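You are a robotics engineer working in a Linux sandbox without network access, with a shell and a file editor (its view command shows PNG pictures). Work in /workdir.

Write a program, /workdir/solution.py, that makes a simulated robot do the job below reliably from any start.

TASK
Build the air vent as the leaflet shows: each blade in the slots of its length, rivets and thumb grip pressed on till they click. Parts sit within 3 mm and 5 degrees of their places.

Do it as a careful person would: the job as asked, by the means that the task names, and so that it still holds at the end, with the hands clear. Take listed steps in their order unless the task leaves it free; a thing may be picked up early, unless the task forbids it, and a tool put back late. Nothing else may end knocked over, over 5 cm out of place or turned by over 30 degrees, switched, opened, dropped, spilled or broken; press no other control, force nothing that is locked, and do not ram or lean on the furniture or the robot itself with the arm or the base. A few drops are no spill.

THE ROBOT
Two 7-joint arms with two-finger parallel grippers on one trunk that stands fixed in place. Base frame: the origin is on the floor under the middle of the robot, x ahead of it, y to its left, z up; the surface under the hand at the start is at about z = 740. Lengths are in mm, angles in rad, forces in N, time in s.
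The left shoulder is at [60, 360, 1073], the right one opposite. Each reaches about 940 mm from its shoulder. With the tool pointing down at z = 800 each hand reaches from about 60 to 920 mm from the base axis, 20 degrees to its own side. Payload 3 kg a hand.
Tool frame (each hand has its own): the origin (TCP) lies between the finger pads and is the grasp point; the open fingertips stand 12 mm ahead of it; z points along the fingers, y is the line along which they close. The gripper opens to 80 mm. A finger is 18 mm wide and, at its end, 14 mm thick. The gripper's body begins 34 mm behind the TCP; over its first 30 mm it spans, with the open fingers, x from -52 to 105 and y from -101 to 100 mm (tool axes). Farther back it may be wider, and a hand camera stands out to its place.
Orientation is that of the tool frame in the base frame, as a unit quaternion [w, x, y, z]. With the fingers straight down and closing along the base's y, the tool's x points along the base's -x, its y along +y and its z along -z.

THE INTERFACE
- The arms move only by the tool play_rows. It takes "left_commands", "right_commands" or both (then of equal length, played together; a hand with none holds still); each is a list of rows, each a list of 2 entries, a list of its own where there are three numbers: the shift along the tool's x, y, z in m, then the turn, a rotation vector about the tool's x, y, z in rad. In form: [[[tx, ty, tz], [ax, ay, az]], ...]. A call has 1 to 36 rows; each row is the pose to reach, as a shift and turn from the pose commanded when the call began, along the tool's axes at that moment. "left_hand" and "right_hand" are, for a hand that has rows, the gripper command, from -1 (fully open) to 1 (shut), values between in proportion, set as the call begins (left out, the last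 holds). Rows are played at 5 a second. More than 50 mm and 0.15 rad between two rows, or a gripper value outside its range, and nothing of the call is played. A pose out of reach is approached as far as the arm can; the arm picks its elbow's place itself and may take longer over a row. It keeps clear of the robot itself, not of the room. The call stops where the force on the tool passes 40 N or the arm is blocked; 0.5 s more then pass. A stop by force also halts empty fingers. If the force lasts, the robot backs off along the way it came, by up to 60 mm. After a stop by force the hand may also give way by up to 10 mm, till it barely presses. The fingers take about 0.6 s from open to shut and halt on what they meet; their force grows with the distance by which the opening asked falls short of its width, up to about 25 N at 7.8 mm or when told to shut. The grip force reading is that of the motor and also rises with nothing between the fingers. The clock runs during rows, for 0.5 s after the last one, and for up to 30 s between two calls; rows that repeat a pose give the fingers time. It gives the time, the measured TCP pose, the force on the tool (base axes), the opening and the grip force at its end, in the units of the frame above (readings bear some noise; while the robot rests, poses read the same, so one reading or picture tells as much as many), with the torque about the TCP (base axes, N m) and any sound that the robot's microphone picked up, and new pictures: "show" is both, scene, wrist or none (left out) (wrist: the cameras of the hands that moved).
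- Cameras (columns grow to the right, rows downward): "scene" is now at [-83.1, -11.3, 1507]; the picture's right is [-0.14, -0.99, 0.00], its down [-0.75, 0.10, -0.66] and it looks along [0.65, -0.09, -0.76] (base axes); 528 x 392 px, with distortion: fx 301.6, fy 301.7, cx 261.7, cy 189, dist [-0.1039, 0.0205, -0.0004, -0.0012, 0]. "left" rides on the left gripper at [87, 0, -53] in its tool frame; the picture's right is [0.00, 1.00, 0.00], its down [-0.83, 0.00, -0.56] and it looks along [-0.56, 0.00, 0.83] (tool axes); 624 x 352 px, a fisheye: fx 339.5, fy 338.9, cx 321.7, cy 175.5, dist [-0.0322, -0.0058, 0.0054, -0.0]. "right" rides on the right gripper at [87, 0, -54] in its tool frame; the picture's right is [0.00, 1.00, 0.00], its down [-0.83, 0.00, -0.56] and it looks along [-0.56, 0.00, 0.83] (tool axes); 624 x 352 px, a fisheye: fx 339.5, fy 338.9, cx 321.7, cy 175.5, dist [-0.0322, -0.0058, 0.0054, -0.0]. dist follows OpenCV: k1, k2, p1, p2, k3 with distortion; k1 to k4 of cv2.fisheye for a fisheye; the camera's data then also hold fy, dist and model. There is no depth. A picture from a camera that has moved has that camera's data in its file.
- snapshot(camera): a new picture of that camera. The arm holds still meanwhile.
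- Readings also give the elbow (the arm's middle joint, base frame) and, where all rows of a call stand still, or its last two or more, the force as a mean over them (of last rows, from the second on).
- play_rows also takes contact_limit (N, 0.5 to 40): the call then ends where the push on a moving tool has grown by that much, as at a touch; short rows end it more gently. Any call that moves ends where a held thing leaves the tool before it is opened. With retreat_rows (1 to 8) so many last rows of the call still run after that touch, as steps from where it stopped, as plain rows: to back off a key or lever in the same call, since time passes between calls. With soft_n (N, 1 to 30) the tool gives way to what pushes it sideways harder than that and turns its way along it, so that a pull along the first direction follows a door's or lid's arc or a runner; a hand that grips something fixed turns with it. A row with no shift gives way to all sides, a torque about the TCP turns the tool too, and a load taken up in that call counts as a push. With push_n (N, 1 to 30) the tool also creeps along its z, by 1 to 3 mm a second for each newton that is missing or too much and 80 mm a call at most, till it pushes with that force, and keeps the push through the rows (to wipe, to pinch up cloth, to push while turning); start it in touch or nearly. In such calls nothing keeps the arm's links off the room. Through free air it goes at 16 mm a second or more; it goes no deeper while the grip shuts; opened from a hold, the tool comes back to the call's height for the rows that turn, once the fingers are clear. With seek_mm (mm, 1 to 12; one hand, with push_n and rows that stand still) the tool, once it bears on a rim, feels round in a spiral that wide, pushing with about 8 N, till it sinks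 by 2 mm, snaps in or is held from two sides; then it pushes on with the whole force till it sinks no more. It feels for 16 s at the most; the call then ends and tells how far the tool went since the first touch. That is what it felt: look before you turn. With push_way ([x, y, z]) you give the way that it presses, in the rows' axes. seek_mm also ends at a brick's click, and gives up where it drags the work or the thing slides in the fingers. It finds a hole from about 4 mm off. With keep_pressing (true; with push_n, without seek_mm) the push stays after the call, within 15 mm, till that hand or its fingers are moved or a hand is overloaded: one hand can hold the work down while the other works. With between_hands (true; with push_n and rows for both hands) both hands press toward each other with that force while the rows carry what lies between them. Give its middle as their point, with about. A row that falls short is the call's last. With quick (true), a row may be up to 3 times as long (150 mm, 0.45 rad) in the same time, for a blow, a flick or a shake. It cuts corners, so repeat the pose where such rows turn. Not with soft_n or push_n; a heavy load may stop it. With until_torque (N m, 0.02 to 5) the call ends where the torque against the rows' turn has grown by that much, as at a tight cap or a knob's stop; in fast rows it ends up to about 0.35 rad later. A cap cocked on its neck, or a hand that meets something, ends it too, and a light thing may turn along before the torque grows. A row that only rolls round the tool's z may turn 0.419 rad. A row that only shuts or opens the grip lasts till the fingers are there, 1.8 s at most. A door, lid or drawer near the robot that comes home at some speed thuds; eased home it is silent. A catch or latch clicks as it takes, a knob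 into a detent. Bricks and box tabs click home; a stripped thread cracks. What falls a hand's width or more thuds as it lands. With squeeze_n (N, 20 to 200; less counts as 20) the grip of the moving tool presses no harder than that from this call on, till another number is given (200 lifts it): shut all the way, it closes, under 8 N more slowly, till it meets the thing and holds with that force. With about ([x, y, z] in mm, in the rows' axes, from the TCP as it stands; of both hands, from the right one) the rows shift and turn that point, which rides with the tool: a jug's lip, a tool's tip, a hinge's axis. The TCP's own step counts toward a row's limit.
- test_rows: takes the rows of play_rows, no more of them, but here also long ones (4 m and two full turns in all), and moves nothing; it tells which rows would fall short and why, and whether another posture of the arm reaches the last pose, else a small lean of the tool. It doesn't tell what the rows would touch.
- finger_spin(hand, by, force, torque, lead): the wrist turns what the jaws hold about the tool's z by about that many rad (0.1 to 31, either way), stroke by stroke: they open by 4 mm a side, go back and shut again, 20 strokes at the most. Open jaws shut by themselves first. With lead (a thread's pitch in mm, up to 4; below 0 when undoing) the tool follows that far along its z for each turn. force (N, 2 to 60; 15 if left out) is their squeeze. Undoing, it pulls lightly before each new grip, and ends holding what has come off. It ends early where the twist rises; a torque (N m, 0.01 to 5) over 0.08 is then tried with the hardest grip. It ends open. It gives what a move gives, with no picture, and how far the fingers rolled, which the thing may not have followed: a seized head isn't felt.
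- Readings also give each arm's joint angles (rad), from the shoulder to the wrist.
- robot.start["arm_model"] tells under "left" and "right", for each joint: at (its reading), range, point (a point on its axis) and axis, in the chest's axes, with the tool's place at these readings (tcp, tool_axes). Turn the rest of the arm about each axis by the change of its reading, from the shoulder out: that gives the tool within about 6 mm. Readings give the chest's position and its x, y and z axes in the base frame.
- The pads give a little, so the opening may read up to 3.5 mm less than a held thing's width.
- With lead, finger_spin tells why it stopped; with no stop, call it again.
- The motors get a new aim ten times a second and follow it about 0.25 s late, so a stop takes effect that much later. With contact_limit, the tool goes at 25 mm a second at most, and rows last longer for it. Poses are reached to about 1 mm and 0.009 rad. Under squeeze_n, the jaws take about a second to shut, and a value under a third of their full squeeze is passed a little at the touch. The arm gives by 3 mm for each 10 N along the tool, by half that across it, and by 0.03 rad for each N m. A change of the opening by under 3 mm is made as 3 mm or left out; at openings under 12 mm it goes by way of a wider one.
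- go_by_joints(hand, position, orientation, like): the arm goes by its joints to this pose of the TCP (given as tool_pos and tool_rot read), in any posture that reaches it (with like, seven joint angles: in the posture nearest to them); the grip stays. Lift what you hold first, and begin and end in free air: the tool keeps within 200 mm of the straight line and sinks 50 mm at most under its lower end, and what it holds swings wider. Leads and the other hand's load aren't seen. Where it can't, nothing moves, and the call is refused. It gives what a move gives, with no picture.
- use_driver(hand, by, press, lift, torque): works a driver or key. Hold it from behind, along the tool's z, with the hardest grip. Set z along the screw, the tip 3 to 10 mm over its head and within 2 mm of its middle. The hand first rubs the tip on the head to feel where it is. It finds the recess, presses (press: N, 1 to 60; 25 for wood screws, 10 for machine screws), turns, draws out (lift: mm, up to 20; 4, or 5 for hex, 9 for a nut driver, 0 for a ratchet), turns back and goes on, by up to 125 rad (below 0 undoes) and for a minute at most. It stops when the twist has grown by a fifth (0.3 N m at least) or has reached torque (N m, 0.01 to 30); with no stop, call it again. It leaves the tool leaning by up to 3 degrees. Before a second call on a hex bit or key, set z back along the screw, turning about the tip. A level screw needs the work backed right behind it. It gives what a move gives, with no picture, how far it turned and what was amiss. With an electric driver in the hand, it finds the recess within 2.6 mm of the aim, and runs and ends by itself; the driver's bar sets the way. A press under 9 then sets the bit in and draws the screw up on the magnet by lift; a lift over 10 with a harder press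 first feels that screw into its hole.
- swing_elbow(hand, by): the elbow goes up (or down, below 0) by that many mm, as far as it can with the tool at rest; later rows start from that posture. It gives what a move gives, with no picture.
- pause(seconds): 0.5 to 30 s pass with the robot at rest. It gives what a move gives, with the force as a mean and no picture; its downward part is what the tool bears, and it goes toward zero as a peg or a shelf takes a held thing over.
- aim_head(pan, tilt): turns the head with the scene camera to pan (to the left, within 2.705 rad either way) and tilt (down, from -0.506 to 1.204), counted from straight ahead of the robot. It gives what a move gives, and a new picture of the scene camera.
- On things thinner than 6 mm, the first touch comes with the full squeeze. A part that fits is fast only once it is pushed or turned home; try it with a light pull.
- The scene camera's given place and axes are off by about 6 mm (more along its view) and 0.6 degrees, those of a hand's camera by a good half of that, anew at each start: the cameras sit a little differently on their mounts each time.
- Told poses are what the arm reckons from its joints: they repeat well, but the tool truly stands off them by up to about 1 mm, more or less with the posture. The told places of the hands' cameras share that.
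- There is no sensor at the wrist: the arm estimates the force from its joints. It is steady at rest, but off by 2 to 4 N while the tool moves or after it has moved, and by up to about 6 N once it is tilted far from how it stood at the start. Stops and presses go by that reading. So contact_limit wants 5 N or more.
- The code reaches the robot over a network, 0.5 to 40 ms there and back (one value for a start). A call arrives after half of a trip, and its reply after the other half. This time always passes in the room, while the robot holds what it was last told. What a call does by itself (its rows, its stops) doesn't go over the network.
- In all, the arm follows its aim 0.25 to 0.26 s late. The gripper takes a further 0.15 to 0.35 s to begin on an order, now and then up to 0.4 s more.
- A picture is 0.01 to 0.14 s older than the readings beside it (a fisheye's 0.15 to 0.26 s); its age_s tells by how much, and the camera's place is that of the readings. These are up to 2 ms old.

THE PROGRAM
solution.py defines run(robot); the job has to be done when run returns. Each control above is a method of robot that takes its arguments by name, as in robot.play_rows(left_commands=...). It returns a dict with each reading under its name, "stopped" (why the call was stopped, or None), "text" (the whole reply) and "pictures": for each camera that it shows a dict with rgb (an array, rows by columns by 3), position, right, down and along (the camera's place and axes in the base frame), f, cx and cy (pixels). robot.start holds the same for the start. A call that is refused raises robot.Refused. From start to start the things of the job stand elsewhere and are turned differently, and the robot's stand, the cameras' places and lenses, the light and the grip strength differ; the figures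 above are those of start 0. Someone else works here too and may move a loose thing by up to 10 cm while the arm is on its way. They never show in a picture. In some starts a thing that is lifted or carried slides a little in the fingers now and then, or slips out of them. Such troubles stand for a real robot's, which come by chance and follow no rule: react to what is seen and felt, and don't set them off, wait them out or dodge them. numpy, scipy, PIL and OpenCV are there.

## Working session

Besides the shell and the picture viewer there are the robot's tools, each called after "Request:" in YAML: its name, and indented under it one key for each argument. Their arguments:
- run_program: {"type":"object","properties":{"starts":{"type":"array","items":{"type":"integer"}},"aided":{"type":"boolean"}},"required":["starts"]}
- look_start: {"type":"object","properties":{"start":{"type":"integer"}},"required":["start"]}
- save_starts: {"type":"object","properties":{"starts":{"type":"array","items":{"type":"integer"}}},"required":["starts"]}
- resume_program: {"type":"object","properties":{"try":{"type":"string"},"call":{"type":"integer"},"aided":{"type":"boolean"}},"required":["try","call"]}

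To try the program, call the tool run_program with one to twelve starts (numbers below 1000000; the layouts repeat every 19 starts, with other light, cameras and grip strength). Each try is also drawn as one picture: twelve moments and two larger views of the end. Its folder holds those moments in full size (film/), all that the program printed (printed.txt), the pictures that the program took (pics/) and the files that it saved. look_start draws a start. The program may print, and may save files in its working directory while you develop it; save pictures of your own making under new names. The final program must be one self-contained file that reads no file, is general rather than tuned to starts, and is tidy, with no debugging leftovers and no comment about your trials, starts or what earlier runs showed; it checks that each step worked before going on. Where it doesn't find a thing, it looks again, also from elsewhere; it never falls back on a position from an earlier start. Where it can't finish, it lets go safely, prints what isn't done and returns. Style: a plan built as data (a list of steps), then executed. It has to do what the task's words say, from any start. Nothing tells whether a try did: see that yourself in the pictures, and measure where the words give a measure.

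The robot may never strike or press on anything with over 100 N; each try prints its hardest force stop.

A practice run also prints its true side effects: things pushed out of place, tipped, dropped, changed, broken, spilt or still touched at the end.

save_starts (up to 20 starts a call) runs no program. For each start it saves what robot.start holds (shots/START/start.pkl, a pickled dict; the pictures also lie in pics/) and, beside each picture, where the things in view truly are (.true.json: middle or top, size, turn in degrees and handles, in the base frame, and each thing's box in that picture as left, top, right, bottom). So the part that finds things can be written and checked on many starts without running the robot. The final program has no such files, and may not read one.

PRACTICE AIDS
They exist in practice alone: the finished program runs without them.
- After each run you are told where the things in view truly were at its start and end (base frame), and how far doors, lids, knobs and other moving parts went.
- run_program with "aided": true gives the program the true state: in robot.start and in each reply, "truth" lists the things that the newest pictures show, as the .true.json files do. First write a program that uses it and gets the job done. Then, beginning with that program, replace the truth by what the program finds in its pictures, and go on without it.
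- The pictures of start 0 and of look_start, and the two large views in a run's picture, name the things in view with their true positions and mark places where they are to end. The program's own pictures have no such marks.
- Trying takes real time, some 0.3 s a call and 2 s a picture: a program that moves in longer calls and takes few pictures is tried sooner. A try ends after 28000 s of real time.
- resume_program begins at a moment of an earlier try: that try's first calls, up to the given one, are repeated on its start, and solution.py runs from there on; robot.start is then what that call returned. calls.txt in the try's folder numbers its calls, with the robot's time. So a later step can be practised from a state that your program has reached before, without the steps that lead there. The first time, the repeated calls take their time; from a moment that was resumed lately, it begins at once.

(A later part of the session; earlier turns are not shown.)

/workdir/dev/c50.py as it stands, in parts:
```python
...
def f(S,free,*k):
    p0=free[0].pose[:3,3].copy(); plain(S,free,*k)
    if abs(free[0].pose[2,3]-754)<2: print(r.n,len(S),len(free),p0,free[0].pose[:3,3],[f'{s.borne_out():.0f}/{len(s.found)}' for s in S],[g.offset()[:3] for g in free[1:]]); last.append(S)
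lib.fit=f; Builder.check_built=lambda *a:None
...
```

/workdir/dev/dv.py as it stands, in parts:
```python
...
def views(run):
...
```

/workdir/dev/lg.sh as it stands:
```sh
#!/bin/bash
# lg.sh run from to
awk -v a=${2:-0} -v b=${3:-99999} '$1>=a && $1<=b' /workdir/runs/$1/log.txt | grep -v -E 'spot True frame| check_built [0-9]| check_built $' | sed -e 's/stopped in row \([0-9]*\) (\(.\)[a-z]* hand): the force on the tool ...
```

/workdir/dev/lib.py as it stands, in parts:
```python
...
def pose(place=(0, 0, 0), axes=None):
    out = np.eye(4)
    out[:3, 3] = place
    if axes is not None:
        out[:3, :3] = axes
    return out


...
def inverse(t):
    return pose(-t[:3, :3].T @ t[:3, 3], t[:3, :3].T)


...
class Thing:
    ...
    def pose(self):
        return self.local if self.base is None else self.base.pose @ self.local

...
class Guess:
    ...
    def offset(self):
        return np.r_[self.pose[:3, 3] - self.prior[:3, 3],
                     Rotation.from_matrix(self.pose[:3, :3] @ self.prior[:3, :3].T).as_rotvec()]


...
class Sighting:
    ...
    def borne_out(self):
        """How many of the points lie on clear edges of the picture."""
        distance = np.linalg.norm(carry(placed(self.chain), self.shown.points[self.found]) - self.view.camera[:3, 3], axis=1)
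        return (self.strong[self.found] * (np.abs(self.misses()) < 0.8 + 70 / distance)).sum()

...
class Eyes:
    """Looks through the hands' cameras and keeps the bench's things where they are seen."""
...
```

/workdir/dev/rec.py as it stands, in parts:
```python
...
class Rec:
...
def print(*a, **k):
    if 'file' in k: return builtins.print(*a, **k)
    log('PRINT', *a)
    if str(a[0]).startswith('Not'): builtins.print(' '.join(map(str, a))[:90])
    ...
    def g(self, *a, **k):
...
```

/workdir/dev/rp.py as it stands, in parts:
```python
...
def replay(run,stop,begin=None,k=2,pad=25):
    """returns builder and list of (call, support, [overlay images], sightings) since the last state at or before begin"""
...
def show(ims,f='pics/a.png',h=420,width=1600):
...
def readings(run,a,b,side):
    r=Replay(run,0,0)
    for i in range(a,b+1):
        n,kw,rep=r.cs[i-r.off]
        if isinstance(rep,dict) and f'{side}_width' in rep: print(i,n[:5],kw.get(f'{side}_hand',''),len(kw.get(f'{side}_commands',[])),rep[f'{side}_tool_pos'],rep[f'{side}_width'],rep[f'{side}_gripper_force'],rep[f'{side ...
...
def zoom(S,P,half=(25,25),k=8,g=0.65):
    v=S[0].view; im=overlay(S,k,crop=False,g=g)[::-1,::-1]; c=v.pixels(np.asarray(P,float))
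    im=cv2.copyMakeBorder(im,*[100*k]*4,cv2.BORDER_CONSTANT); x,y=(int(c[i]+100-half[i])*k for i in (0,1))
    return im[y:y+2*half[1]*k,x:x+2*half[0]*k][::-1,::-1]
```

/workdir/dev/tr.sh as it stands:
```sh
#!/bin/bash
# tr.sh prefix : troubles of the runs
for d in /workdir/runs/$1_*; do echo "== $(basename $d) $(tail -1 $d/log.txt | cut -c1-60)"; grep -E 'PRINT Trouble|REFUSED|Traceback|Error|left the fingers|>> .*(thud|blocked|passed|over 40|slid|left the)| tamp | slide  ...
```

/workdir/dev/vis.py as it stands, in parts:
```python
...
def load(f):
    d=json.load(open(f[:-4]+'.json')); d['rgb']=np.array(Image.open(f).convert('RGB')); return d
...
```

Request:
run_program:
  starts: [152,153,154,155,156,157,158,160,163,164,166,167]

```text
start 152: the program ran to its end; ended at 1362 s after 726 calls; force stops 0; side effects: none; picture: runs/028_start152/film.png
truly, at the start (base frame, mm): vent frame middle [598.0, -62.0, 750.0], turned -80.0 degrees; black vent blade middle [530.0, 190.0, 758.0], turned -112.0 degrees; black vent blade middle [458.0, 219.0, 758.0], turned -112.0 degrees; black vent blade middle [579.0, 170.0, 758.0], turned -112.0 degrees; silver vent blade middle [506.0, 199.0, 760.0], turned -112.0 degrees; black vent blade middle [434.0, 229.0, 758.0], turned -112.0 degrees; black vent blade middle [555.0, 180.0, 758.0], turned -112.0 degrees; black vent blade middle [482.0, 209.0, 758.0], turned -112.0 degrees; keeper rail middle [324.0, -350.0, 744.0], turned 171.0 degrees; keeper rail middle [578.0, -278.0, 744.0], turned 126.0 degrees; push rivet middle [781.0, -373.0, 746.0], turned 31.0 degrees; push rivet middle [506.0, -379.0, 746.0], turned 79.0 degrees; push rivet middle [722.0, -284.0, 746.0], turned -70.0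 degrees; push rivet middle [427.0, -264.0, 746.0], turned -108.0 degrees; red thumb grip middle [407.0, -90.0, 746.0], turned 100.0 degrees; rivet stand middle [620.0, -370.0, 750.0], turned -90.0 degrees
truly, at the end (base frame, mm): vent frame middle [608.0, -59.0, 750.0], turned -80.0 degrees; black vent blade middle [549.0, -70.0, 752.0], turned -80.0 degrees; black vent blade middle [569.0, -66.0, 752.0], turned -80.0 degrees; black vent blade middle [589.0, -63.0, 752.0], turned -80.0 degrees; silver vent blade middle [609.0, -59.0, 754.0], turned -80.0 degrees; black vent blade middle [628.0, -56.0, 752.0], turned -80.0 degrees; black vent blade middle [648.0, -53.0, 752.0], turned -80.0 degrees; black vent blade middle [668.0, -50.0, 752.0], turned -80.0 degrees; keeper rail middle [622.0, -139.0, 759.0], turned 88.0 degrees; keeper rail middle [594.0, 21.0, 759.0], turned 111.0 degrees; push rivet middle [547.0, -137.0, 761.0], turned -95.0 degrees; push rivet middle [698.0, -141.0, 761.0], turned -38.0 degrees; push rivet middle [524.0, -7.0, 761.0], turned -69.0 degrees; push rivet middle [665.0, 48.0, 761.0], turned -74.0 degrees; red thumb grip middle [609.0, -59.0, 763.0], turned -80.0 degrees

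start 153: the program ran to its end; ended at 1478 s after 787 calls; force stops 0; side effects: none; picture: runs/028_start153/film.png
truly, at the start (base frame, mm): vent frame middle [494.0, 15.0, 750.0], turned -1.0 degrees; black vent blade middle [570.0, 246.0, 758.0], turned -102.0 degrees; black vent blade middle [494.0, 263.0, 758.0], turned -102.0 degrees; black vent blade middle [621.0, 235.0, 758.0], turned -102.0 degrees; silver vent blade middle [545.0, 252.0, 760.0], turned -102.0 degrees; black vent blade middle [469.0, 269.0, 758.0], turned -102.0 degrees; black vent blade middle [596.0, 240.0, 758.0], turned -102.0 degrees; black vent blade middle [519.0, 257.0, 758.0], turned -102.0 degrees; keeper rail middle [572.0, -134.0, 744.0], turned -113.0 degrees; keeper rail middle [537.0, -249.0, 744.0], turned -104.0 degrees; push rivet middle [468.0, -376.0, 746.0], turned -122.0 degrees; push rivet middle [699.0, 17.0, 746.0], turned -139.0 degrees; push rivet middle [689.0, -147.0, 746.0], turned 100.0 degrees; push rivet middle [431.0, -164.0, 746.0], turned -21.0 degrees; red thumb grip middle [680.0, -216.0, 746.0], turned -60.0 degrees; rivet stand middle [620.0, -320.0, 750.0], turned -90.0 degrees
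truly, at the end (base frame, mm): vent frame middle [499.0, 26.0, 750.0], turned 0.0 degrees; black vent blade middle [499.0, -33.0, 752.0], turned 180.0 degrees; black vent blade middle [499.0, -14.0, 752.0], turned 180.0 degrees; black vent blade middle [499.0, 6.0, 752.0], turned 180.0 degrees; silver vent blade middle [499.0, 26.0, 754.0], turned 180.0 degrees; black vent blade middle [499.0, 46.0, 752.0], turned 180.0 degrees; black vent blade middle [499.0, 66.0, 752.0], turned 180.0 degrees; black vent blade middle [499.0, 86.0, 752.0], turned 180.0 degrees; keeper rail middle [418.0, 26.0, 759.0], turned -169.0 degrees; keeper rail middle [579.0, 26.0, 759.0], turned -11.0 degrees; push rivet middle [565.0, -48.0, 761.0], turned -80.0 degrees; push rivet middle [432.0, -47.0, 761.0], turned -116.0 degrees; push rivet middle [595.0, 100.0, 761.0], turned 23.0 degrees; push rivet middle [403.0, 101.0, 761.0], turned -91.0 degrees; red thumb grip middle [495.0, 26.0, 765.0], turned 0.0 degrees

start 154: the program ran to its end; ended at 1409 s after 756 calls; force stops 0; side effects: none; picture: runs/028_start154/film.png
truly, at the start (base frame, mm): vent frame middle [690.0, -69.0, 750.0], turned -90.0 degrees; black vent blade middle [656.0, 216.0, 758.0], turned -89.0 degrees; black vent blade middle [578.0, 214.0, 758.0], turned -89.0 degrees; black vent blade middle [708.0, 217.0, 758.0], turned -89.0 degrees; silver vent blade middle [630.0, 216.0, 760.0], turned -89.0 degrees; black vent blade middle [552.0, 214.0, 758.0], turned -89.0 degrees; black vent blade middle [682.0, 217.0, 758.0], turned -89.0 degrees; black vent blade middle [604.0, 215.0, 758.0], turned -89.0 degrees; keeper rail middle [562.0, -283.0, 744.0], turned -176.0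 degrees; keeper rail middle [629.0, -477.0, 744.0], turned 132.0 degrees; push rivet middle [695.0, -233.0, 746.0], turned 98.0 degrees; push rivet middle [934.0, -408.0, 746.0], turned 74.0 degrees; push rivet middle [392.0, -261.0, 746.0], turned 39.0 degrees; push rivet middle [559.0, -73.0, 746.0], turned 66.0 degrees; red thumb grip middle [694.0, -289.0, 746.0], turned 40.0 degrees; blade rack middle [630.0, 216.0, 748.0], turned -89.0 degrees
truly, at the end (base frame, mm): vent frame middle [686.0, -110.0, 750.0], turned -93.0 degrees; black vent blade middle [627.0, -106.0, 752.0], turned -93.0 degrees; black vent blade middle [647.0, -108.0, 752.0], turned -93.0 degrees; black vent blade middle [666.0, -109.0, 752.0], turned -93.0 degrees; silver vent blade middle [687.0, -110.0, 754.0], turned -93.0 degrees; black vent blade middle [706.0, -111.0, 752.0], turned -93.0 degrees; black vent blade middle [726.0, -112.0, 752.0], turned -93.0 degrees; black vent blade middle [746.0, -114.0, 752.0], turned -93.0 degrees; keeper rail middle [691.0, -29.0, 759.0], turned 98.0 degrees; keeper rail middle [682.0, -191.0, 759.0], turned 75.0 degrees; push rivet middle [766.0, -18.0, 761.0], turned -29.0 degrees; push rivet middle [755.0, -210.0, 761.0], turned 38.0 degrees; push rivet middle [616.0, -39.0, 761.0], turned 89.0 degrees; red thumb grip middle [687.0, -110.0, 763.0], turned 87.0 degrees

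start 155: the program ran to its end; ended at 1341 s after 725 calls; force stops 0; side effects: none; picture: runs/028_start155/film.png
truly, at the start (base frame, mm): vent frame middle [418.0, 68.0, 750.0], turned -5.0 degrees; black vent blade middle [616.0, 335.0, 758.0], turned -86.0 degrees; black vent blade middle [538.0, 330.0, 758.0], turned -86.0 degrees; black vent blade middle [668.0, 339.0, 758.0], turned -86.0 degrees; silver vent blade middle [590.0, 334.0, 760.0], turned -86.0 degrees; black vent blade middle [512.0, 328.0, 758.0], turned -86.0 degrees; black vent blade middle [642.0, 337.0, 758.0], turned -86.0 degrees; black vent blade middle [564.0, 332.0, 758.0], turned -86.0 degrees; keeper rail middle [340.0, -249.0, 744.0], turned -95.0 degrees; keeper rail middle [526.0, -108.0, 744.0], turned 79.0 degrees; push rivet middle [623.0, 34.0, 746.0], turned -157.0 degrees; push rivet middle [790.0, -227.0, 746.0], turned 80.0 degrees; push rivet middle [671.0, -161.0, 746.0], turned 18.0 degrees; push rivet middle [417.0, -161.0, 746.0], turned 38.0 degrees; red thumb grip middle [571.0, -177.0, 746.0], turned -45.0 degrees; blade rack middle [590.0, 334.0, 748.0], turned -86.0 degrees
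truly, at the end (base frame, mm): vent frame middle [419.0, 79.0, 750.0], turned -5.0 degrees; black vent blade middle [414.0, 20.0, 752.0], turned 175.0 degrees; black vent blade middle [415.0, 40.0, 752.0], turned 175.0 degrees; black vent blade middle [417.0, 60.0, 752.0], turned 175.0 degrees; silver vent blade middle [420.0, 80.0, 754.0], turned 175.0 degrees; black vent blade middle [421.0, 100.0, 752.0], turned -5.0 degrees; black vent blade middle [422.0, 120.0, 752.0], turned -5.0 degrees; black vent blade middle [424.0, 140.0, 752.0], turned -5.0 degrees; keeper rail middle [500.0, 72.0, 759.0], turned -16.0 degrees; keeper rail middle [338.0, 87.0, 759.0], turned 7.0 degrees; push rivet middle [330.0, 161.0, 761.0], turned 121.0 degrees; push rivet middle [479.0, 0.0, 761.0], turned -83.0 degrees; push rivet middle [521.0, 145.0, 761.0], turned -71.0 degrees; push rivet middle [347.0, 11.0, 761.0], turned 118.0 degrees; red thumb grip middle [420.0, 80.0, 763.0], turned -5.0 degrees

start 156: the program ran to its end; ended at 1440 s after 762 calls; force stops 0; side effects: none; picture: runs/028_start156/film.png
truly, at the start (base frame, mm): vent frame middle [577.0, 116.0, 750.0], turned 142.0 degrees; black vent blade middle [584.0, 376.0, 758.0], turned -102.0 degrees; black vent blade middle [508.0, 392.0, 758.0], turned -102.0 degrees; black vent blade middle [635.0, 365.0, 758.0], turned -102.0 degrees; silver vent blade middle [559.0, 382.0, 760.0], turned -102.0 degrees; black vent blade middle [482.0, 398.0, 758.0], turned -102.0 degrees; black vent blade middle [610.0, 371.0, 758.0], turned -102.0 degrees; black vent blade middle [533.0, 387.0, 758.0], turned -102.0 degrees; keeper rail middle [577.0, -102.0, 744.0], turned -47.0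 degrees; keeper rail middle [344.0, -100.0, 744.0], turned -26.0 degrees; push rivet middle [635.0, -293.0, 746.0], turned -127.0 degrees; push rivet middle [676.0, -82.0, 746.0], turned 162.0 degrees; push rivet middle [519.0, -210.0, 746.0], turned -71.0 degrees; push rivet middle [780.0, -238.0, 746.0], turned -111.0 degrees; red thumb grip middle [458.0, -73.0, 746.0], turned 143.0 degrees; rivet stand middle [620.0, -220.0, 750.0], turned -90.0 degrees
truly, at the end (base frame, mm): vent frame middle [568.0, 110.0, 750.0], turned 142.0 degrees; black vent blade middle [605.0, 158.0, 752.0], turned -38.0 degrees; black vent blade middle [592.0, 142.0, 752.0], turned -38.0 degrees; black vent blade middle [580.0, 126.0, 752.0], turned -38.0 degrees; silver vent blade middle [569.0, 110.0, 754.0], turned -38.0 degrees; black vent blade middle [556.0, 95.0, 752.0], turned -38.0 degrees; black vent blade middle [544.0, 79.0, 752.0], turned -38.0 degrees; black vent blade middle [532.0, 63.0, 752.0], turned -38.0 degrees; keeper rail middle [633.0, 61.0, 759.0], turned -26.0 degrees; keeper rail middle [504.0, 160.0, 759.0], turned -49.0 degrees; push rivet middle [561.0, 209.0, 761.0], turned -72.0 degrees; push rivet middle [599.0, -7.0, 761.0], turned -79.0 degrees; push rivet middle [666.0, 128.0, 761.0], turned 70.0 degrees; push rivet middle [447.0, 110.0, 761.0], turned -13.0 degrees; red thumb grip middle [569.0, 110.0, 763.0], turned 142.0 degrees

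start 157: the program ran to its end; ended at 1327 s after 717 calls; force stops 0; side effects: none; picture: runs/028_start157/film.png
truly, at the start (base frame, mm): vent frame middle [580.0, 20.0, 750.0], turned -90.0 degrees; black vent blade middle [503.0, 292.0, 758.0], turned -86.0 degrees; black vent blade middle [425.0, 287.0, 758.0], turned -86.0 degrees; black vent blade middle [555.0, 296.0, 758.0], turned -86.0 degrees; silver vent blade middle [477.0, 290.0, 760.0], turned -86.0 degrees; black vent blade middle [399.0, 285.0, 758.0], turned -86.0 degrees; black vent blade middle [529.0, 294.0, 758.0], turned -86.0 degrees; black vent blade middle [451.0, 289.0, 758.0], turned -86.0 degrees; keeper rail middle [372.0, -48.0, 744.0], turned -114.0 degrees; keeper rail middle [561.0, -166.0, 744.0], turned 81.0 degrees; push rivet middle [639.0, -232.0, 746.0], turned 169.0 degrees; push rivet middle [707.0, 35.0, 746.0], turned 151.0 degrees; push rivet middle [416.0, -227.0, 746.0], turned -86.0 degrees; push rivet middle [748.0, -237.0, 746.0], turned 44.0 degrees; red thumb grip middle [469.0, -237.0, 746.0], turned 8.0 degrees; blade rack middle [477.0, 290.0, 748.0], turned -86.0 degrees
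truly, at the end (base frame, mm): vent frame middle [591.0, 20.0, 750.0], turned -91.0 degrees; black vent blade middle [531.0, 21.0, 752.0], turned -91.0 degrees; black vent blade middle [551.0, 21.0, 752.0], turned -91.0 degrees; black vent blade middle [571.0, 20.0, 752.0], turned -91.0 degrees; silver vent blade middle [591.0, 20.0, 754.0], turned -91.0 degrees; black vent blade middle [611.0, 20.0, 752.0], turned -91.0 degrees; black vent blade middle [631.0, 19.0, 752.0], turned -91.0 degrees; black vent blade middle [651.0, 19.0, 752.0], turned -91.0 degrees; keeper rail middle [590.0, -62.0, 759.0], turned -102.0 degrees; keeper rail middle [593.0, 101.0, 759.0], turned 100.0 degrees; push rivet middle [518.0, 87.0, 761.0], turned 62.0 degrees; push rivet middle [666.0, 114.0, 761.0], turned 62.0 degrees; push rivet middle [663.0, -77.0, 761.0], turned 46.0 degrees; push rivet middle [516.0, -45.0, 761.0], turned -108.0 degrees; red thumb grip middle [591.0, 20.0, 763.0], turned -91.0 degrees

start 158: the program ran to its end; ended at 1499 s after 809 calls; force stops 0; side effects: none; picture: runs/028_start158/film.png
truly, at the start (base frame, mm): vent frame middle [529.0, -41.0, 750.0], turned 2.0 degrees; black vent blade middle [624.0, 202.0, 758.0], turned -106.0 degrees; black vent blade middle [549.0, 223.0, 758.0], turned -106.0 degrees; black vent blade middle [674.0, 188.0, 758.0], turned -106.0 degrees; silver vent blade middle [599.0, 209.0, 760.0], turned -106.0 degrees; black vent blade middle [523.0, 230.0, 758.0], turned -106.0 degrees; black vent blade middle [649.0, 195.0, 758.0], turned -106.0 degrees; black vent blade middle [574.0, 216.0, 758.0], turned -106.0 degrees; keeper rail middle [502.0, -254.0, 744.0], turned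 -82.0 degrees; keeper rail middle [798.0, -328.0, 744.0], turned 8.0 degrees; push rivet middle [445.0, -414.0, 746.0], turned -54.0 degrees; push rivet middle [400.0, -181.0, 746.0], turned -154.0 degrees; push rivet middle [686.0, -140.0, 746.0], turned 63.0 degrees; push rivet middle [671.0, -214.0, 746.0], turned -170.0 degrees; red thumb grip middle [331.0, -255.0, 746.0], turned 168.0 degrees; blade rack middle [599.0, 209.0, 748.0], turned -106.0 degrees
truly, at the end (base frame, mm): vent frame middle [532.0, -33.0, 750.0], turned 3.0 degrees; black vent blade middle [535.0, -93.0, 752.0], turned -177.0 degrees; black vent blade middle [534.0, -73.0, 752.0], turned -177.0 degrees; black vent blade middle [533.0, -53.0, 752.0], turned 2.0 degrees; silver vent blade middle [533.0, -33.0, 754.0], turned -177.0 degrees; black vent blade middle [531.0, -13.0, 752.0], turned -177.0 degrees; black vent blade middle [531.0, 7.0, 752.0], turned 3.0 degrees; black vent blade middle [530.0, 27.0, 752.0], turned -177.0 degrees; keeper rail middle [452.0, -36.0, 759.0], turned 14.0 degrees; keeper rail middle [613.0, -29.0, 759.0], turned -9.0 degrees; push rivet middle [625.0, 45.0, 761.0], turned -78.0 degrees; push rivet middle [602.0, -104.0, 762.0], turned 89.0 degrees; push rivet middle [470.0, -110.0, 761.0], turned -133.0 degrees; push rivet middle [433.0, 37.0, 761.0], turned 69.0 degrees; red thumb grip middle [533.0, -33.0, 763.0], turned -177.0 degrees

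start 160: the program ran to its end; ended at 1400 s after 770 calls; force stops 0; side effects: none; picture: runs/028_start160/film.png
truly, at the start (base frame, mm): vent frame middle [605.0, -52.0, 750.0], turned -96.0 degrees; black vent blade middle [669.0, 228.0, 758.0], turned -91.0 degrees; black vent blade middle [591.0, 229.0, 758.0], turned -91.0 degrees; black vent blade middle [721.0, 228.0, 758.0], turned -91.0 degrees; silver vent blade middle [643.0, 229.0, 760.0], turned -91.0 degrees; black vent blade middle [565.0, 229.0, 758.0], turned -91.0 degrees; black vent blade middle [695.0, 228.0, 758.0], turned -91.0 degrees; black vent blade middle [617.0, 229.0, 758.0], turned -91.0 degrees; keeper rail middle [435.0, -100.0, 744.0], turned 145.0 degrees; keeper rail middle [360.0, -257.0, 744.0], turned -61.0 degrees; push rivet middle [629.0, -261.0, 746.0], turned 163.0 degrees; push rivet middle [671.0, -439.0, 746.0], turned -166.0 degrees; push rivet middle [698.0, -398.0, 746.0], turned 27.0 degrees; push rivet middle [764.0, -361.0, 746.0], turned -145.0 degrees; red thumb grip middle [529.0, -378.0, 746.0], turned 75.0 degrees; blade rack middle [643.0, 229.0, 748.0], turned -91.0 degrees
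truly, at the end (base frame, mm): vent frame middle [616.0, -56.0, 750.0], turned -96.0 degrees; black vent blade middle [557.0, -49.0, 752.0], turned -96.0 degrees; black vent blade middle [577.0, -52.0, 752.0], turned -96.0 degrees; black vent blade middle [597.0, -54.0, 752.0], turned -96.0 degrees; silver vent blade middle [616.0, -57.0, 754.0], turned -96.0 degrees; black vent blade middle [636.0, -58.0, 752.0], turned -96.0 degrees; black vent blade middle [656.0, -60.0, 752.0], turned -96.0 degrees; black vent blade middle [676.0, -62.0, 752.0], turned -96.0 degrees; keeper rail middle [625.0, 24.0, 759.0], turned 95.0 degrees; keeper rail middle [608.0, -137.0, 759.0], turned 73.0 degrees; push rivet middle [700.0, 31.0, 761.0], turned 10.0 degrees; push rivet middle [536.0, -114.0, 761.0], turned 65.0 degrees; push rivet middle [680.0, -159.0, 761.0], turned -78.0 degrees; push rivet middle [550.0, 17.0, 761.0], turned -92.0 degrees; red thumb grip middle [616.0, -57.0, 763.0], turned 84.0 degrees

start 163: the program ran to its end; ended at 1672 s after 874 calls; force stops 0; side effects: none; picture: runs/028_start163/film.png
truly, at the start (base frame, mm): vent frame middle [520.0, 33.0, 750.0], turned 174.0 degrees; black vent blade middle [512.0, 267.0, 758.0], turned -91.0 degrees; black vent blade middle [434.0, 269.0, 758.0], turned -91.0 degrees; black vent blade middle [564.0, 266.0, 758.0], turned -91.0 degrees; silver vent blade middle [486.0, 268.0, 760.0], turned -91.0 degrees; black vent blade middle [408.0, 270.0, 758.0], turned -91.0 degrees; black vent blade middle [538.0, 267.0, 758.0], turned -91.0 degrees; black vent blade middle [460.0, 269.0, 758.0], turned -91.0 degrees; keeper rail middle [391.0, -276.0, 744.0], turned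 14.0 degrees; keeper rail middle [646.0, -169.0, 744.0], turned -95.0 degrees; push rivet middle [482.0, -387.0, 746.0], turned 5.0 degrees; push rivet middle [706.0, 30.0, 746.0], turned -122.0 degrees; push rivet middle [742.0, -309.0, 746.0], turned 45.0 degrees; push rivet middle [659.0, -353.0, 746.0], turned 131.0 degrees; red thumb grip middle [700.0, -25.0, 746.0], turned -171.0 degrees; rivet stand middle [545.0, -360.0, 750.0], turned -89.0 degrees
truly, at the end (base frame, mm): vent frame middle [521.0, 28.0, 750.0], turned 174.0 degrees; black vent blade middle [528.0, 88.0, 752.0], turned -6.0 degrees; black vent blade middle [525.0, 68.0, 752.0], turned -6.0 degrees; black vent blade middle [524.0, 48.0, 752.0], turned -6.0 degrees; silver vent blade middle [522.0, 28.0, 754.0], turned -6.0 degrees; black vent blade middle [519.0, 8.0, 752.0], turned -6.0 degrees; black vent blade middle [517.0, -11.0, 752.0], turned 174.0 degrees; black vent blade middle [515.0, -31.0, 752.0], turned -6.0 degrees; keeper rail middle [441.0, 37.0, 759.0], turned -18.0 degrees; keeper rail middle [602.0, 19.0, 759.0], turned 5.0 degrees; push rivet middle [464.0, 109.0, 761.0], turned 74.0 degrees; push rivet middle [609.0, -56.0, 761.0], turned 43.0 degrees; push rivet middle [595.0, 95.0, 761.0], turned -70.0 degrees; push rivet middle [418.0, -35.0, 761.0], turned -98.0 degrees; red thumb grip middle [522.0, 28.0, 763.0], turned 174.0 degrees

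start 164: the program ran to its end; ended at 1557 s after 817 calls; force stops 0; side effects: none; picture: runs/028_start164/film.png
truly, at the start (base frame, mm): vent frame middle [563.0, 69.0, 750.0], turned 4.0 degrees; black vent blade middle [653.0, 309.0, 758.0], turned -106.0 degrees; black vent blade middle [578.0, 331.0, 758.0], turned -106.0 degrees; black vent blade middle [703.0, 295.0, 758.0], turned -106.0 degrees; silver vent blade middle [628.0, 317.0, 760.0], turned -106.0 degrees; black vent blade middle [553.0, 338.0, 758.0], turned -106.0 degrees; black vent blade middle [678.0, 302.0, 758.0], turned -106.0 degrees; black vent blade middle [603.0, 324.0, 758.0], turned -106.0 degrees; keeper rail middle [602.0, -98.0, 744.0], turned -77.0 degrees; keeper rail middle [727.0, -11.0, 744.0], turned -177.0 degrees; push rivet middle [519.0, -266.0, 746.0], turned 113.0 degrees; push rivet middle [555.0, -220.0, 746.0], turned 178.0 degrees; push rivet middle [765.0, -143.0, 746.0], turned -94.0 degrees; push rivet middle [781.0, -385.0, 746.0], turned 154.0 degrees; red thumb grip middle [727.0, -169.0, 746.0], turned 135.0 degrees; blade rack middle [628.0, 317.0, 748.0], turned -106.0 degrees
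truly, at the end (base frame, mm): vent frame middle [565.0, 83.0, 750.0], turned 4.0 degrees; black vent blade middle [568.0, 23.0, 752.0], turned -177.0 degrees; black vent blade middle [567.0, 43.0, 752.0], turned -177.0 degrees; black vent blade middle [566.0, 63.0, 752.0], turned -177.0 degrees; silver vent blade middle [565.0, 82.0, 754.0], turned -176.0 degrees; black vent blade middle [564.0, 103.0, 752.0], turned -177.0 degrees; black vent blade middle [562.0, 122.0, 752.0], turned 3.0 degrees; black vent blade middle [561.0, 142.0, 752.0], turned 3.0 degrees; keeper rail middle [484.0, 77.0, 759.0], turned 15.0 degrees; keeper rail middle [646.0, 87.0, 759.0], turned -8.0 degrees; push rivet middle [656.0, 162.0, 761.0], turned 131.0 degrees; push rivet middle [503.0, 5.0, 761.0], turned -78.0 degrees; push rivet middle [464.0, 151.0, 761.0], turned -33.0 degrees; push rivet middle [635.0, 13.0, 761.0], turned -89.0 degrees; red thumb grip middle [565.0, 82.0, 763.0], turned -176.0 degrees

start 166: the program ran to its end; ended at 1405 s after 753 calls; force stops 0; side effects: none; picture: runs/028_start166/film.png
truly, at the start (base frame, mm): vent frame middle [638.0, -21.0, 750.0], turned 6.0 degrees; black vent blade middle [722.0, 251.0, 758.0], turned -55.0 degrees; black vent blade middle [658.0, 207.0, 758.0], turned -55.0 degrees; black vent blade middle [765.0, 280.0, 758.0], turned -55.0 degrees; silver vent blade middle [701.0, 236.0, 760.0], turned -55.0 degrees; black vent blade middle [637.0, 192.0, 758.0], turned -55.0 degrees; black vent blade middle [744.0, 266.0, 758.0], turned -55.0 degrees; black vent blade middle [680.0, 221.0, 758.0], turned -55.0 degrees; keeper rail middle [616.0, -163.0, 744.0], turned -94.0 degrees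; keeper rail middle [841.0, -389.0, 744.0], turned 77.0 degrees; push rivet middle [621.0, -254.0, 746.0], turned 94.0 degrees; push rivet middle [528.0, -274.0, 746.0], turned -120.0 degrees; push rivet middle [627.0, -382.0, 746.0], turned 46.0 degrees; push rivet middle [694.0, -267.0, 746.0], turned 32.0 degrees; red thumb grip middle [739.0, -172.0, 746.0], turned -83.0 degrees; blade rack middle [701.0, 236.0, 748.0], turned -55.0 degrees
truly, at the end (base frame, mm): vent frame middle [640.0, -18.0, 750.0], turned 7.0 degrees; black vent blade middle [647.0, -77.0, 752.0], turned -174.0 degrees; black vent blade middle [645.0, -57.0, 752.0], turned -173.0 degrees; black vent blade middle [642.0, -38.0, 752.0], turned -173.0 degrees; silver vent blade middle [640.0, -18.0, 754.0], turned -173.0 degrees; black vent blade middle [638.0, 2.0, 752.0], turned 7.0 degrees; black vent blade middle [635.0, 22.0, 752.0], turned 7.0 degrees; black vent blade middle [634.0, 42.0, 752.0], turned 6.0 degrees; keeper rail middle [560.0, -27.0, 759.0], turned 18.0 degrees; keeper rail middle [721.0, -9.0, 759.0], turned -5.0 degrees; push rivet middle [537.0, 45.0, 761.0], turned -86.0 degrees; push rivet middle [727.0, 66.0, 761.0], turned -74.0 degrees; push rivet middle [714.0, -84.0, 761.0], turned -84.0 degrees; push rivet middle [583.0, -99.0, 761.0], turned -94.0 degrees; red thumb grip middle [640.0, -18.0, 763.0], turned 7.0 degrees

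start 167: the program ran to its end; ended at 1334 s after 727 calls; force stops 0; side effects: none; picture: runs/028_start167/film.png
truly, at the start (base frame, mm): vent frame middle [497.0, 52.0, 750.0], turned 162.0 degrees; black vent blade middle [582.0, 285.0, 758.0], turned -89.0 degrees; black vent blade middle [504.0, 284.0, 758.0], turned -89.0 degrees; black vent blade middle [634.0, 286.0, 758.0], turned -89.0 degrees; silver vent blade middle [556.0, 285.0, 760.0], turned -89.0 degrees; black vent blade middle [478.0, 283.0, 758.0], turned -89.0 degrees; black vent blade middle [608.0, 286.0, 758.0], turned -89.0 degrees; black vent blade middle [530.0, 284.0, 758.0], turned -89.0 degrees; keeper rail middle [374.0, -107.0, 744.0], turned 88.0 degrees; keeper rail middle [700.0, 22.0, 744.0], turned 33.0 degrees; push rivet middle [659.0, -202.0, 746.0], turned -1.0 degrees; push rivet middle [653.0, -336.0, 746.0], turned -143.0 degrees; push rivet middle [588.0, -204.0, 746.0], turned 145.0 degrees; push rivet middle [583.0, -130.0, 746.0], turned 125.0 degrees; red thumb grip middle [516.0, -130.0, 746.0], turned 7.0 degrees; blade rack middle [556.0, 285.0, 748.0], turned -89.0 degrees
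truly, at the end (base frame, mm): vent frame middle [497.0, 46.0, 750.0], turned 162.0 degrees; black vent blade middle [515.0, 103.0, 752.0], turned -18.0 degrees; black vent blade middle [509.0, 84.0, 752.0], turned -18.0 degrees; black vent blade middle [503.0, 65.0, 752.0], turned -18.0 degrees; silver vent blade middle [497.0, 46.0, 754.0], turned -18.0 degrees; black vent blade middle [491.0, 27.0, 752.0], turned -18.0 degrees; black vent blade middle [485.0, 8.0, 752.0], turned -18.0 degrees; black vent blade middle [479.0, -11.0, 752.0], turned -18.0 degrees; keeper rail middle [574.0, 21.0, 759.0], turned 173.0 degrees; keeper rail middle [420.0, 71.0, 759.0], turned -29.0 degrees; push rivet middle [383.0, 5.0, 761.0], turned -98.0 degrees; push rivet middle [457.0, 137.0, 761.0], turned -82.0 degrees; push rivet middle [583.0, 96.0, 761.0], turned -80.0 degrees; push rivet middle [565.0, -54.0, 761.0], turned 78.0 degrees; red thumb grip middle [497.0, 46.0, 763.0], turned 162.0 degrees
```

```bash
cd /workdir; dev/tr.sh 028 150; echo; grep -n "thumb grip" runs/028_start153/log.txt | head -3 | cut -c1-80; tail -32 runs/028_start153/log.txt | tr -s ' ' | cut -c1-190; echo; grep -h "press \|misfit\|heard" runs/028_start158/log.txt | tail -16 | tr -s ' ' | cut -c1-150
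```

```text
== 028_start152 726  END real 1971 cpu 257 sim 1362.4
== 028_start153 787  END real 2105 cpu 270 sim 1477.5
120 tamp black 177 mm blade@(495.5,57.3,753.9 -1.6) black 177 mm blade
753 tamp thumb grip@(499.4,26.4,764.3 -0.2) thumb grip
770 tamp thumb grip@(497.2,27.1,768.1 -0.1) thumb grip
== 028_start154 756  END real 1927 cpu 270 sim 1409.2
51 slide frame@(689.2,-69.1,754.0 -90.1) (689.2,-69.1,754.0 -101.6)
55 TROUBLE in slide the frame is not where it was
55 the frame is not where it was.
173 tamp black 169 mm blade@(700.0,-111.0,753.6 -92.7) black 169 mm blade
302 REFUSED go_by_joints it found no way there; nothing moved
== 028_start155 725  END real 1914 cpu 247 sim 1340.5
708 tamp thumb grip@(419.3,80.5,764.6 -4.6) thumb grip
== 028_start156 762  END real 2052 cpu 313 sim 1440.3
547 the rivet is not where it was.
571 >> go_by_joints stopped (right hand): the held thing left the tool; the commanded pose is now the measured one [[-0.2, 0.3, 1.9], [-0.5, 0.9, -0.5
571 the rivet is no longer held.
573 PRINT The rivet has left the fingers.
== 028_start157 717  END real 1847 cpu 243 sim 1326.7
== 028_start158 809  END real 2090 cpu 269 sim 1498.8
51 slide blade rack@(599.7,210.8,740.0 74.6) (590.0,213.4,740.0 74.6)
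== 028_start160 770  END real 1972 cpu 266 sim 1399.9
618 the rivet is not where it was.
710 REFUSED go_by_joints it found no way there; nothing moved
   x2
== 028_start163 874  END real 2147 cpu 321 sim 1671.6
95 >> play_rows stopped in row 5 (left hand): the held thing left the tool; the commanded pose is now the measured one [[0.8, 0.3, 1.2], [-2.5, -2.1, 
95 the black 177 mm blade is no longer held.
96 PRINT The black 177 mm blade has left the fingers.
252 tamp black 153 mm blade@(521.7,49.1,753.1 174.1) black 153 mm blade
433 the rivet is not where it was.
688 drag right cost 1.0 w24 (481.8,-387.6,754.1 -106.5) tilt 0.00 rivet@(474.8,-388.4,746.5 141.4)
714 >> go_by_joints stopped (right hand): the held thing left the tool; the commanded pose is now the measured one [[0.9, -0.6, -0.2], [-2.8, 0.0, 1.2
714 the rivet is no longer held.
716 PRINT The rivet has left the fingers.
== 028_start164 817  END real 2084 cpu 282 sim 1556.6
350 drag right cost 0.1 w0 (749.3,-9.3,754.4 -177.3) tilt 0.00 keeper rail@(726.8,-10.4,744.5 92.7)
394 the frame is not where it was.
610 the rivet is not where it was.
764 REFUSED go_by_joints it found no way there; nothing moved
== 028_start166 753  END real 1899 cpu 274 sim 1404.8
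276 REFUSED go_by_joints it found no way there; nothing moved
359 the keeper rail is no longer held.
361 PRINT The keeper rail has left the fingers.
362 >> go_by_joints stopped (right hand): the held thing left the tool; the commanded pose is now the measured one [[-0.3, 1.2, 2.0], [0.1, 1.0, 0.3]]
362 the right hand was stopped: stopped (right hand): the held thing left the tool; the commanded pose is now the measured one.
666 the thumb grip is not where it was.
== 028_start167 727  END real 1841 cpu 243 sim 1334.4
256 tamp black 145 mm blade@(507.5,87.0,753.3 162.8) black 145 mm blade

6:39  survey frame@(494.7,15.1,754.0 -1.4); leaflet@(760.7,-107.8,748.0 -3.1); b
289:648  locate thumb grip@(681.0,-216.5,746.5 120.0)
290:659   spot True thumb grip@(679.9,-214.9,746.5 120.9) 0.62/534 0.61/534 0.51
711 insert right cost 0.1 w13 (498.1,26.5,777.1 -0.1) tilt 0.00 thumb grip
723 spot True frame@(498.2,26.6,754.0 -0.2) 0.91/597
723 gauge_seat 2 (498.8,27.0,751.4 -0.1) slip [ 0.8 -0. -0.2 0.1 -1.5 -0.3] 0.79/138
723 check_built 
729 spot True frame@(497.4,26.6,754.0 -0.0) 0.82/594
729 gauge_seat 2 (497.8,26.6,751.2 -0.2) slip [ 1.3 -0.1 -0.7 0.7 14.8 -0.7] 0.76/126 0.76/126
729 check_built 
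734 spot True frame@(497.6,26.5,754.0 -0.1) 0.83/579
734 gauge_seat 2 (498.5,26.7,751.4 0.0) slip [ -0.1 -0. 0. 0.7 -13.6 0.4] 0.65/169 0.65/169
734 check_built 
739 spot True frame@(498.2,26.7,754.0 -0.1) 0.83/437
739 gauge_seat 2 (498.2,26.6,751.5 0.0) slip [ -0.1 -0. 0. 0.7 -13.6 0.4] 0.44/94
739 check_built 
741 >> play_rows stopped in row 21 (right hand): the force on the tool changed by as much as was asked; the commanded pose now [[1.5, -1.4, 0.7], [1.4, -2.4, -1.0]]
745 press False [503.4 27.8 780.5] [ 1.6 -3. -0.6]
745 lower [-0.5 -1.2 -1.6 -1.8 1.6 -1.1] force [ 1.6 -3. -0.6] width 11.9
753 settle thumb grip@(498.6,27.8,764.2 -179.9) thumb grip 
753 spot True frame@(499.2,26.6,754.0 -0.2) 0.92/566
753 misfit 1.37 [ 0.2 -0.2 1.3 1.4 1.3 0.4] 0.57/189
753 tamp thumb grip@(499.4,26.4,764.3 -0.2) thumb grip
758 >> play_rows stopped in row 19 (right hand): the force on the tool changed by as much as was asked; the commanded pose now [[-0.7, -3.3, -0.3], [1.6, -2.2, 0.5]]
762 press False [500.2 29. 785.5] [ 1.9 -2. 1.4]
770 spot True frame@(498.7,26.6,754.0 -0.1) 0.81/645
770 misfit 6.82 [-1.5 0.5 5.1 -1.6 98.9 0.7] 0.55/207
770 tamp thumb grip@(497.2,27.1,768.1 -0.1) thumb grip
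774 >> play_rows stopped in row 26 (left hand): the force on the tool changed by as much as was asked; the commanded pose now l [[1.1, -0.9, 0.0], [1.9, -0.2, -1.9]]
778 press False [500. 25.3 785. ] [ 0.3 -1.2 2.8]
786 spot True frame@(498.7,26.6,754.0 -0.1) 0.79/697
786 misfit 1.41 [-0.1 -0.4 1.2 -9.9 1.9 1.5] 0.55/187
786 check_built 
786 PRINT Done: put in the thumb grip.
787 END real 2105 cpu 270 sim 1477.5

514 >> play_rows heard: snap [[-7.4, 5.9, 23.4], [-2.0, -0.1, 0.4]]
515 press True [433.2 39.5 778.2] [-1.8 0.3 2.7]
523 misfit 2.91 [ 0.4 1.2 1.6 4. 119.5 0.2] 0.90/75
571 >> play_rows heard: snap [[-5.2, 3.4, 16.1], [-0.4, 2.0, 0.2]]
572 press True [ 469.7 -108.9 775.8] [-0.5 -0.3 0.2]
580 misfit 0.99 [ -0.3 0.4 0.7 -3.1 -19.9 -0. ] 0.97/78
627 >> play_rows heard: snap [[-8.3, 2.2, 22.0], [0.4, 0.5, 0.4]]
628 press True [624.7 48.1 778.5] [-2.2 -0.3 0.4]
636 misfit 0.69 [-0.1 -0.2 0.6 -1.7 -0.1 -0. ] 0.74/81
727 >> play_rows heard: snap [[-2.7, 1.3, -0.2], [-7.8, -2.0, 28.7]]
728 >> go_by_joints heard: pop [[-3.0, 0.9, -0.1], [-0.2, 2.3, 2.3]]
728 press True [ 602. -102.8 776.1] [-0.2 2.3 2.3]
736 misfit 1.71 [ 0.3 0.2 1.7 1.1 -0. 0. ] 0.77/90
798 >> play_rows heard: snap [[-2.4, 1.2, 0.5], [-6.4, -2.7, 23.4]]
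799 press True [532.3 -31.8 775.8] [0.4 1. 1.5]
807 misfit 1.06 [-0. -0.3 1. 4.1 -0.8 0.2] 0.95/192
```

```bash
cd /workdir; grep -ho "[a-z_]* heard: [a-z ,]*" runs/02*/log.txt | sort | uniq -c; grep -h "heard" runs/02*/log.txt | grep -v "rows heard\|joints heard" | cut -c1-200 | head; grep "pop" runs/0*/log.txt | cut -c1-160; grep -c "press False" runs/02*/log.txt | grep -v ":0"; dev/lg.sh 028_start155 685 725 170; cd dev; python3 - <<'E'
from rp import *
readings('028_start158',722,734,'right')
print()
readings('028_start153',739,748,'right')
E
```

```text
      1 go_by_joints heard: pop 
    268 play_rows heard: snap 
runs/028_start158/log.txt:728     >> go_by_joints heard: pop [[-3.0, 0.9, -0.1], [-0.2, 2.3, 2.3]]
runs/020_start25/log.txt:3
runs/021_start39/log.txt:1
runs/021_start40/log.txt:3
runs/022_start46/log.txt:1
runs/022_start66/log.txt:1
runs/024_start123/log.txt:1
runs/028_start153/log.txt:3
runs/028_start155/log.txt:1
689 gauge_seat 2 (419.8,80.9,752.7 -4.8) slip [-1.4 -0.1 0.7 1.4 27.9 0.2] 0.57/117 0.57/117
694 gauge_seat 2 (420.1,80.8,752.9 -4.5) slip [-0.5 0.3 -0.4 -1.1 52.1 0.1] 0.47/100 0.47/100
696 >> play_rows touch 22 r [[1.1, -1.5, -0.4], [0.4, 0.7, 1.9]]
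700 press False [427.6 80.6 782. ] [-0.3 0. 2.8]
700 lower [ 2.6 -0.4 1.7 -2. 6. 3.4] force [-0.3 0. 2.8] width 12.0
708 settle thumb grip@(421.4,81.0,761.0 175.4) thumb grip 
708 misfit 1.77 [-0.3 -0.6 1.6 -6.8 1.6 -1.6] 0.91/194
708 tamp thumb grip@(419.3,80.5,764.6 -4.6) thumb grip
713 >> play_rows touch 20 r [[0.1, -1.5, -0.5], [-0.4, -1.0, 1.0]]
715 >> play_rows heard: snap [[0.1, -1.5, -0.5], [-3.2, -3.2, 22.2]]
716 press True [420.8 82.2 784.2] [-0.5 -1.2 1.6]
724 misfit 0.87 [ 0.4 -0.1 0.7 3.8 1.2 -3.1] 0.96/189
724 PRINT Done: put in the thumb grip.
725 END real 1914 cpu 247 sim 1340.5
723 play_  1 [600.7, -105.1, 795.4] 11.8 25.1 [-1.9, 1.6, 1.2] 1328.6
724 play_  36 [600.6, -103.8, 778.1] 11.8 24.9 [-1.1, 1.6, 2.5] 1335.9
725 play_  8 [601.0, -103.5, 777.6] 11.8 25.3 [-3.7, 0.5, 16.5] 1338.0
726 play_  8 [601.7, -102.9, 775.7] 12.0 25.0 [-6.4, -1.3, 24.3] 1340.2
727 play_  8 [601.9, -102.9, 775.4] 12.0 24.7 [-7.8, -2.0, 28.7] 1342.3
728 go_by  0 [602.0, -102.8, 776.1] 12.0 25.2 [-0.2, 2.3, 2.3] 1343.1
729 play_ 0.475 1 [601.8, -103.0, 775.1] 21.0 0.1 [-0.4, 1.1, 1.3] 1344.3
730 play_  1 [601.8, -103.0, 775.3] 21.0 0.1 [-0.3, 1.2, 1.3] 1345.0
731 play_  9 [602.1, -102.4, 821.0] 21.0 0.1 [-0.9, 1.1, 0.8] 1347.4
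732 play_ -1.0 1 [602.2, -102.4, 821.1] 79.9 0.0 [-1.0, 1.2, 0.8] 1348.9
733 pause  0 [602.2, -102.4, 821.1] 79.9 0.1 [-1.0, 1.3, 0.8] 1350.3

740 play_  1 [503.3, 26.0, 791.0] 11.9 25.4 [1.5, -0.5, -1.7] 1383.0
741 play_  25 [503.1, 26.7, 781.0] 11.9 25.8 [1.4, -2.4, -1.0] 1387.7
742 play_  8 [503.5, 27.3, 780.7] 11.9 26.1 [-3.3, -5.0, 16.1] 1389.8
743 play_  8 [503.4, 27.6, 780.2] 11.9 25.7 [-4.1, -4.8, 24.6] 1391.9
744 play_  8 [503.5, 27.8, 780.1] 11.9 26.4 [-5.7, -6.4, 30.0] 1394.0
745 go_by  0 [503.4, 27.8, 780.5] 11.9 26.3 [1.6, -3.0, -0.6] 1394.8
746 play_ 0.475 1 [503.4, 27.8, 780.5] 21.1 0.0 [2.3, -2.5, -2.0] 1395.9
747 play_  1 [503.4, 27.8, 780.5] 21.1 0.0 [2.2, -2.5, -2.0] 1396.6
748 play_  9 [503.7, 27.6, 825.1] 21.1 0.2 [1.0, -1.8, -2.2] 1399.0
```

```bash
cd /workdir; for r in 020_start25 021_start39 021_start40 022_start46 022_start66 024_start123; do echo $r; grep -B12 -A6 -m1 "press False" runs/$r/log.txt | grep "insert\|press\|lower\|misfit" | tr -s ' ' | cut -c1-140; done; dev/lg.sh 028_start153 655 712 170; cd dev; cat > c54.py <<'E'
from rp import *
run,stop,begin=sys.argv[1],int(sys.argv[2]),int(sys.argv[3])
ims=[]; g=Eyes.gauge_seat; plain=lib.fit; last=[]
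def f(S,free,*a): plain(S,free,*a); last[:]=[S]
lib.fit=f
def gs(self,holder,views,*a):
    out=g(self,holder,views,*a); S=last[0]; print(holder.grasp.tool[:3,3],inverse(holder.load.local)[:3,3],[f'{s.borne_out():.0f}/{len(s.found)}' for s in S],views[-1].tool.offset()[:3])
    for v in views: ims.append(zoom([s for s in S if s.view is v],holder.load.pose[:3,3],(45,45) if v is views[0] else (40,35),4,0.5))
    return out
Eyes.gauge_seat=gs
replay(run,stop,begin,k=1)
show(ims,h=380,width=1700)
E
python3 c54.py 028_start153 740 711
```

```text
020_start25
558 insert left cost 0.0 w13 (623.1,51.2,778.6 94.8) tilt 0.00 rivet at the wide end of the second keeper rail
588 press False [623.7 50.2 779.7] [ 0.6 -2.4 2.6]
588 lower [ -0.7 0. -4.5 -20.1 -17.5 -13.9] force [ 0.6 -2.4 2.6] width 11.5
596 misfit 1.01 [ 0.2 -0.5 0.8 0.6 -0.1 -0. ] 0.70/91 0.59/60 0.59/60
021_start39
681 insert right cost 0.1 w13 (496.0,26.2,777.1 -0.8) tilt 0.00 thumb grip
706 press False [507.2 26.6 780.6] [0.8 1.6 1.4]
706 lower [ 1.7 -0.6 1.1 1.2 1.6 0. ] force [0.8 1.6 1.4] width 11.8
714 misfit 1.94 [-0.2 0. 1.9 -2.3 -0.7 0.8] 0.97/196
021_start40
522 insert right cost 0.1 w13 (751.8,-177.3,778.6 -142.3) tilt 0.00 rivet at the wide end of the second keeper rail
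543 press False [ 753. -177.3 776.1] [0.2 0.9 1.2]
543 lower [-2.1 -0.4 1. 0.1 -7.4 0.2] force [0.2 0.9 1.2] width 11.8
551 misfit 0.70 [0.1 0.1 0.7 2.1 0.3 0. ] 0.86/88
022_start46
601 TROUBLE in lower the rivet at the narrow end of the second keeper rail met something 15 mm above its seat
604 insert left cost 0.1 w13 (532.8,-114.5,778.8 56.8) tilt 0.03 rivet at the narrow end of the second keeper rail
628 press False [ 534. -108.8 775.9] [0.2 1.4 0.9]
628 lower [ -1.4 1.4 1.5 -10.7 7.9 -2.2] force [0.2 1.4 0.9] width 12.0
636 misfit 0.69 [ 0.2 0.4 -0.5 1.7 0.3 -0. ] 0.88/57
022_start66
534 insert right cost 0.1 w13 (452.9,-26.6,778.6 -84.1) tilt 0.00 rivet at the wide end of the second keeper rail
554 press False [454.3 -27.5 775.7] [-1.2 -1.5 1.5]
554 lower [-0.5 -0.7 1.9 4.3 1.8 -2.3] force [-1.2 -1.5 1.5] width 12.0
562 misfit 1.95 [-0.4 -0.4 1.9 -0.3 0.5 0. ] 0.96/88
024_start123
799 insert left cost 0.1 w13 (568.2,-5.9,777.1 151.0) tilt 0.00 thumb grip
828 press False [570. -6.4 774.4] [-4.2 0.7 3.1]
828 lower [-1.9 0.5 0.7 2.2 -4.3 2. ] force [-4.2 0.7 3.1] width 12.4
836 misfit 2.10 [ 0.5 -0.4 2. -2.1 1.5 -1.1] 0.93/191
659 spot True thumb grip@(679.9,-214.9,746.5 120.9) 0.62/534 0.61/534 0.51/344 0.26/728 0.85/432 0.51/344 0.26/728
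662 pick right cost 9.1 w26 (679.9,-214.9,755.4 -149.1) tilt 0.00 thumb grip@(679.9,-214.9,746.5 120.9)
665 spot True thumb grip@(679.4,-215.3,746.5 119.6) 1.00/94
670 put_down right cost 5.4 w26 (460.0,-200.0,756.9 -135.0) tilt 0.00
678 locate thumb grip@(460.0,-200.0,746.5 135.0)
687 spot True thumb grip@(460.5,-199.8,746.5 134.3) 0.85/384 0.67/385 0.72/291 0.35/575 0.25/405 0.85/384 0.72/291 0.35/575 0.27/402
687 pick left cost 5.4 w26 (460.5,-199.8,756.9 44.3) tilt 0.42 thumb grip@(460.5,-199.8,746.5 134.3)
691 spot True thumb grip@(461.0,-199.4,746.5 134.3) 0.79/210
696 hand_over left cost 0.0 w26 (560.0,-200.0,920.0 115.8) tilt 1.00 right cost 0.0 w13 (0.0,0.0,13.1 180.0) tilt 0.00
700 gauge_load (562.8,-206.2,910.8 -154.3) slip [ -0.2 0. 0.6 -0.4 -19.8 0.1] 0.98/57
704 gauge_load (562.7,-206.3,911.0 -154.3) slip [-0.3 0. 0.6 0.1 -5.2 0.1] 0.99/149
711 insert right cost 0.1 w13 (498.1,26.5,777.1 -0.1) tilt 0.00 thumb grip
[-0.   0.  13.1] [ 0.82  0.04 12.87] ['221/237', '313/360', '141/183', '170/214', '50/62', '59/76'] [-0.15  0.27  0.06]
[-0.   0.  13.1] [ 1.12  0.11 12.44] ['220/237', '303/344', '106/140', '86/121', '55/62', '41/64'] [-0.38  0.08 -0.  ]
[-5.04  0.09 16.21] [-4.9   0.09 16.28] ['219/235', '300/343', '118/146', '112/124', '65/84', '46/85'] [-0.32  0.17  0.04]
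[-5.04  0.09 16.21] [-4.9   0.09 16.28] ['96/107', '282/326', '89/161', '47/63', '42/94', '0/0'] [-0.38  0.06  0.26]
```

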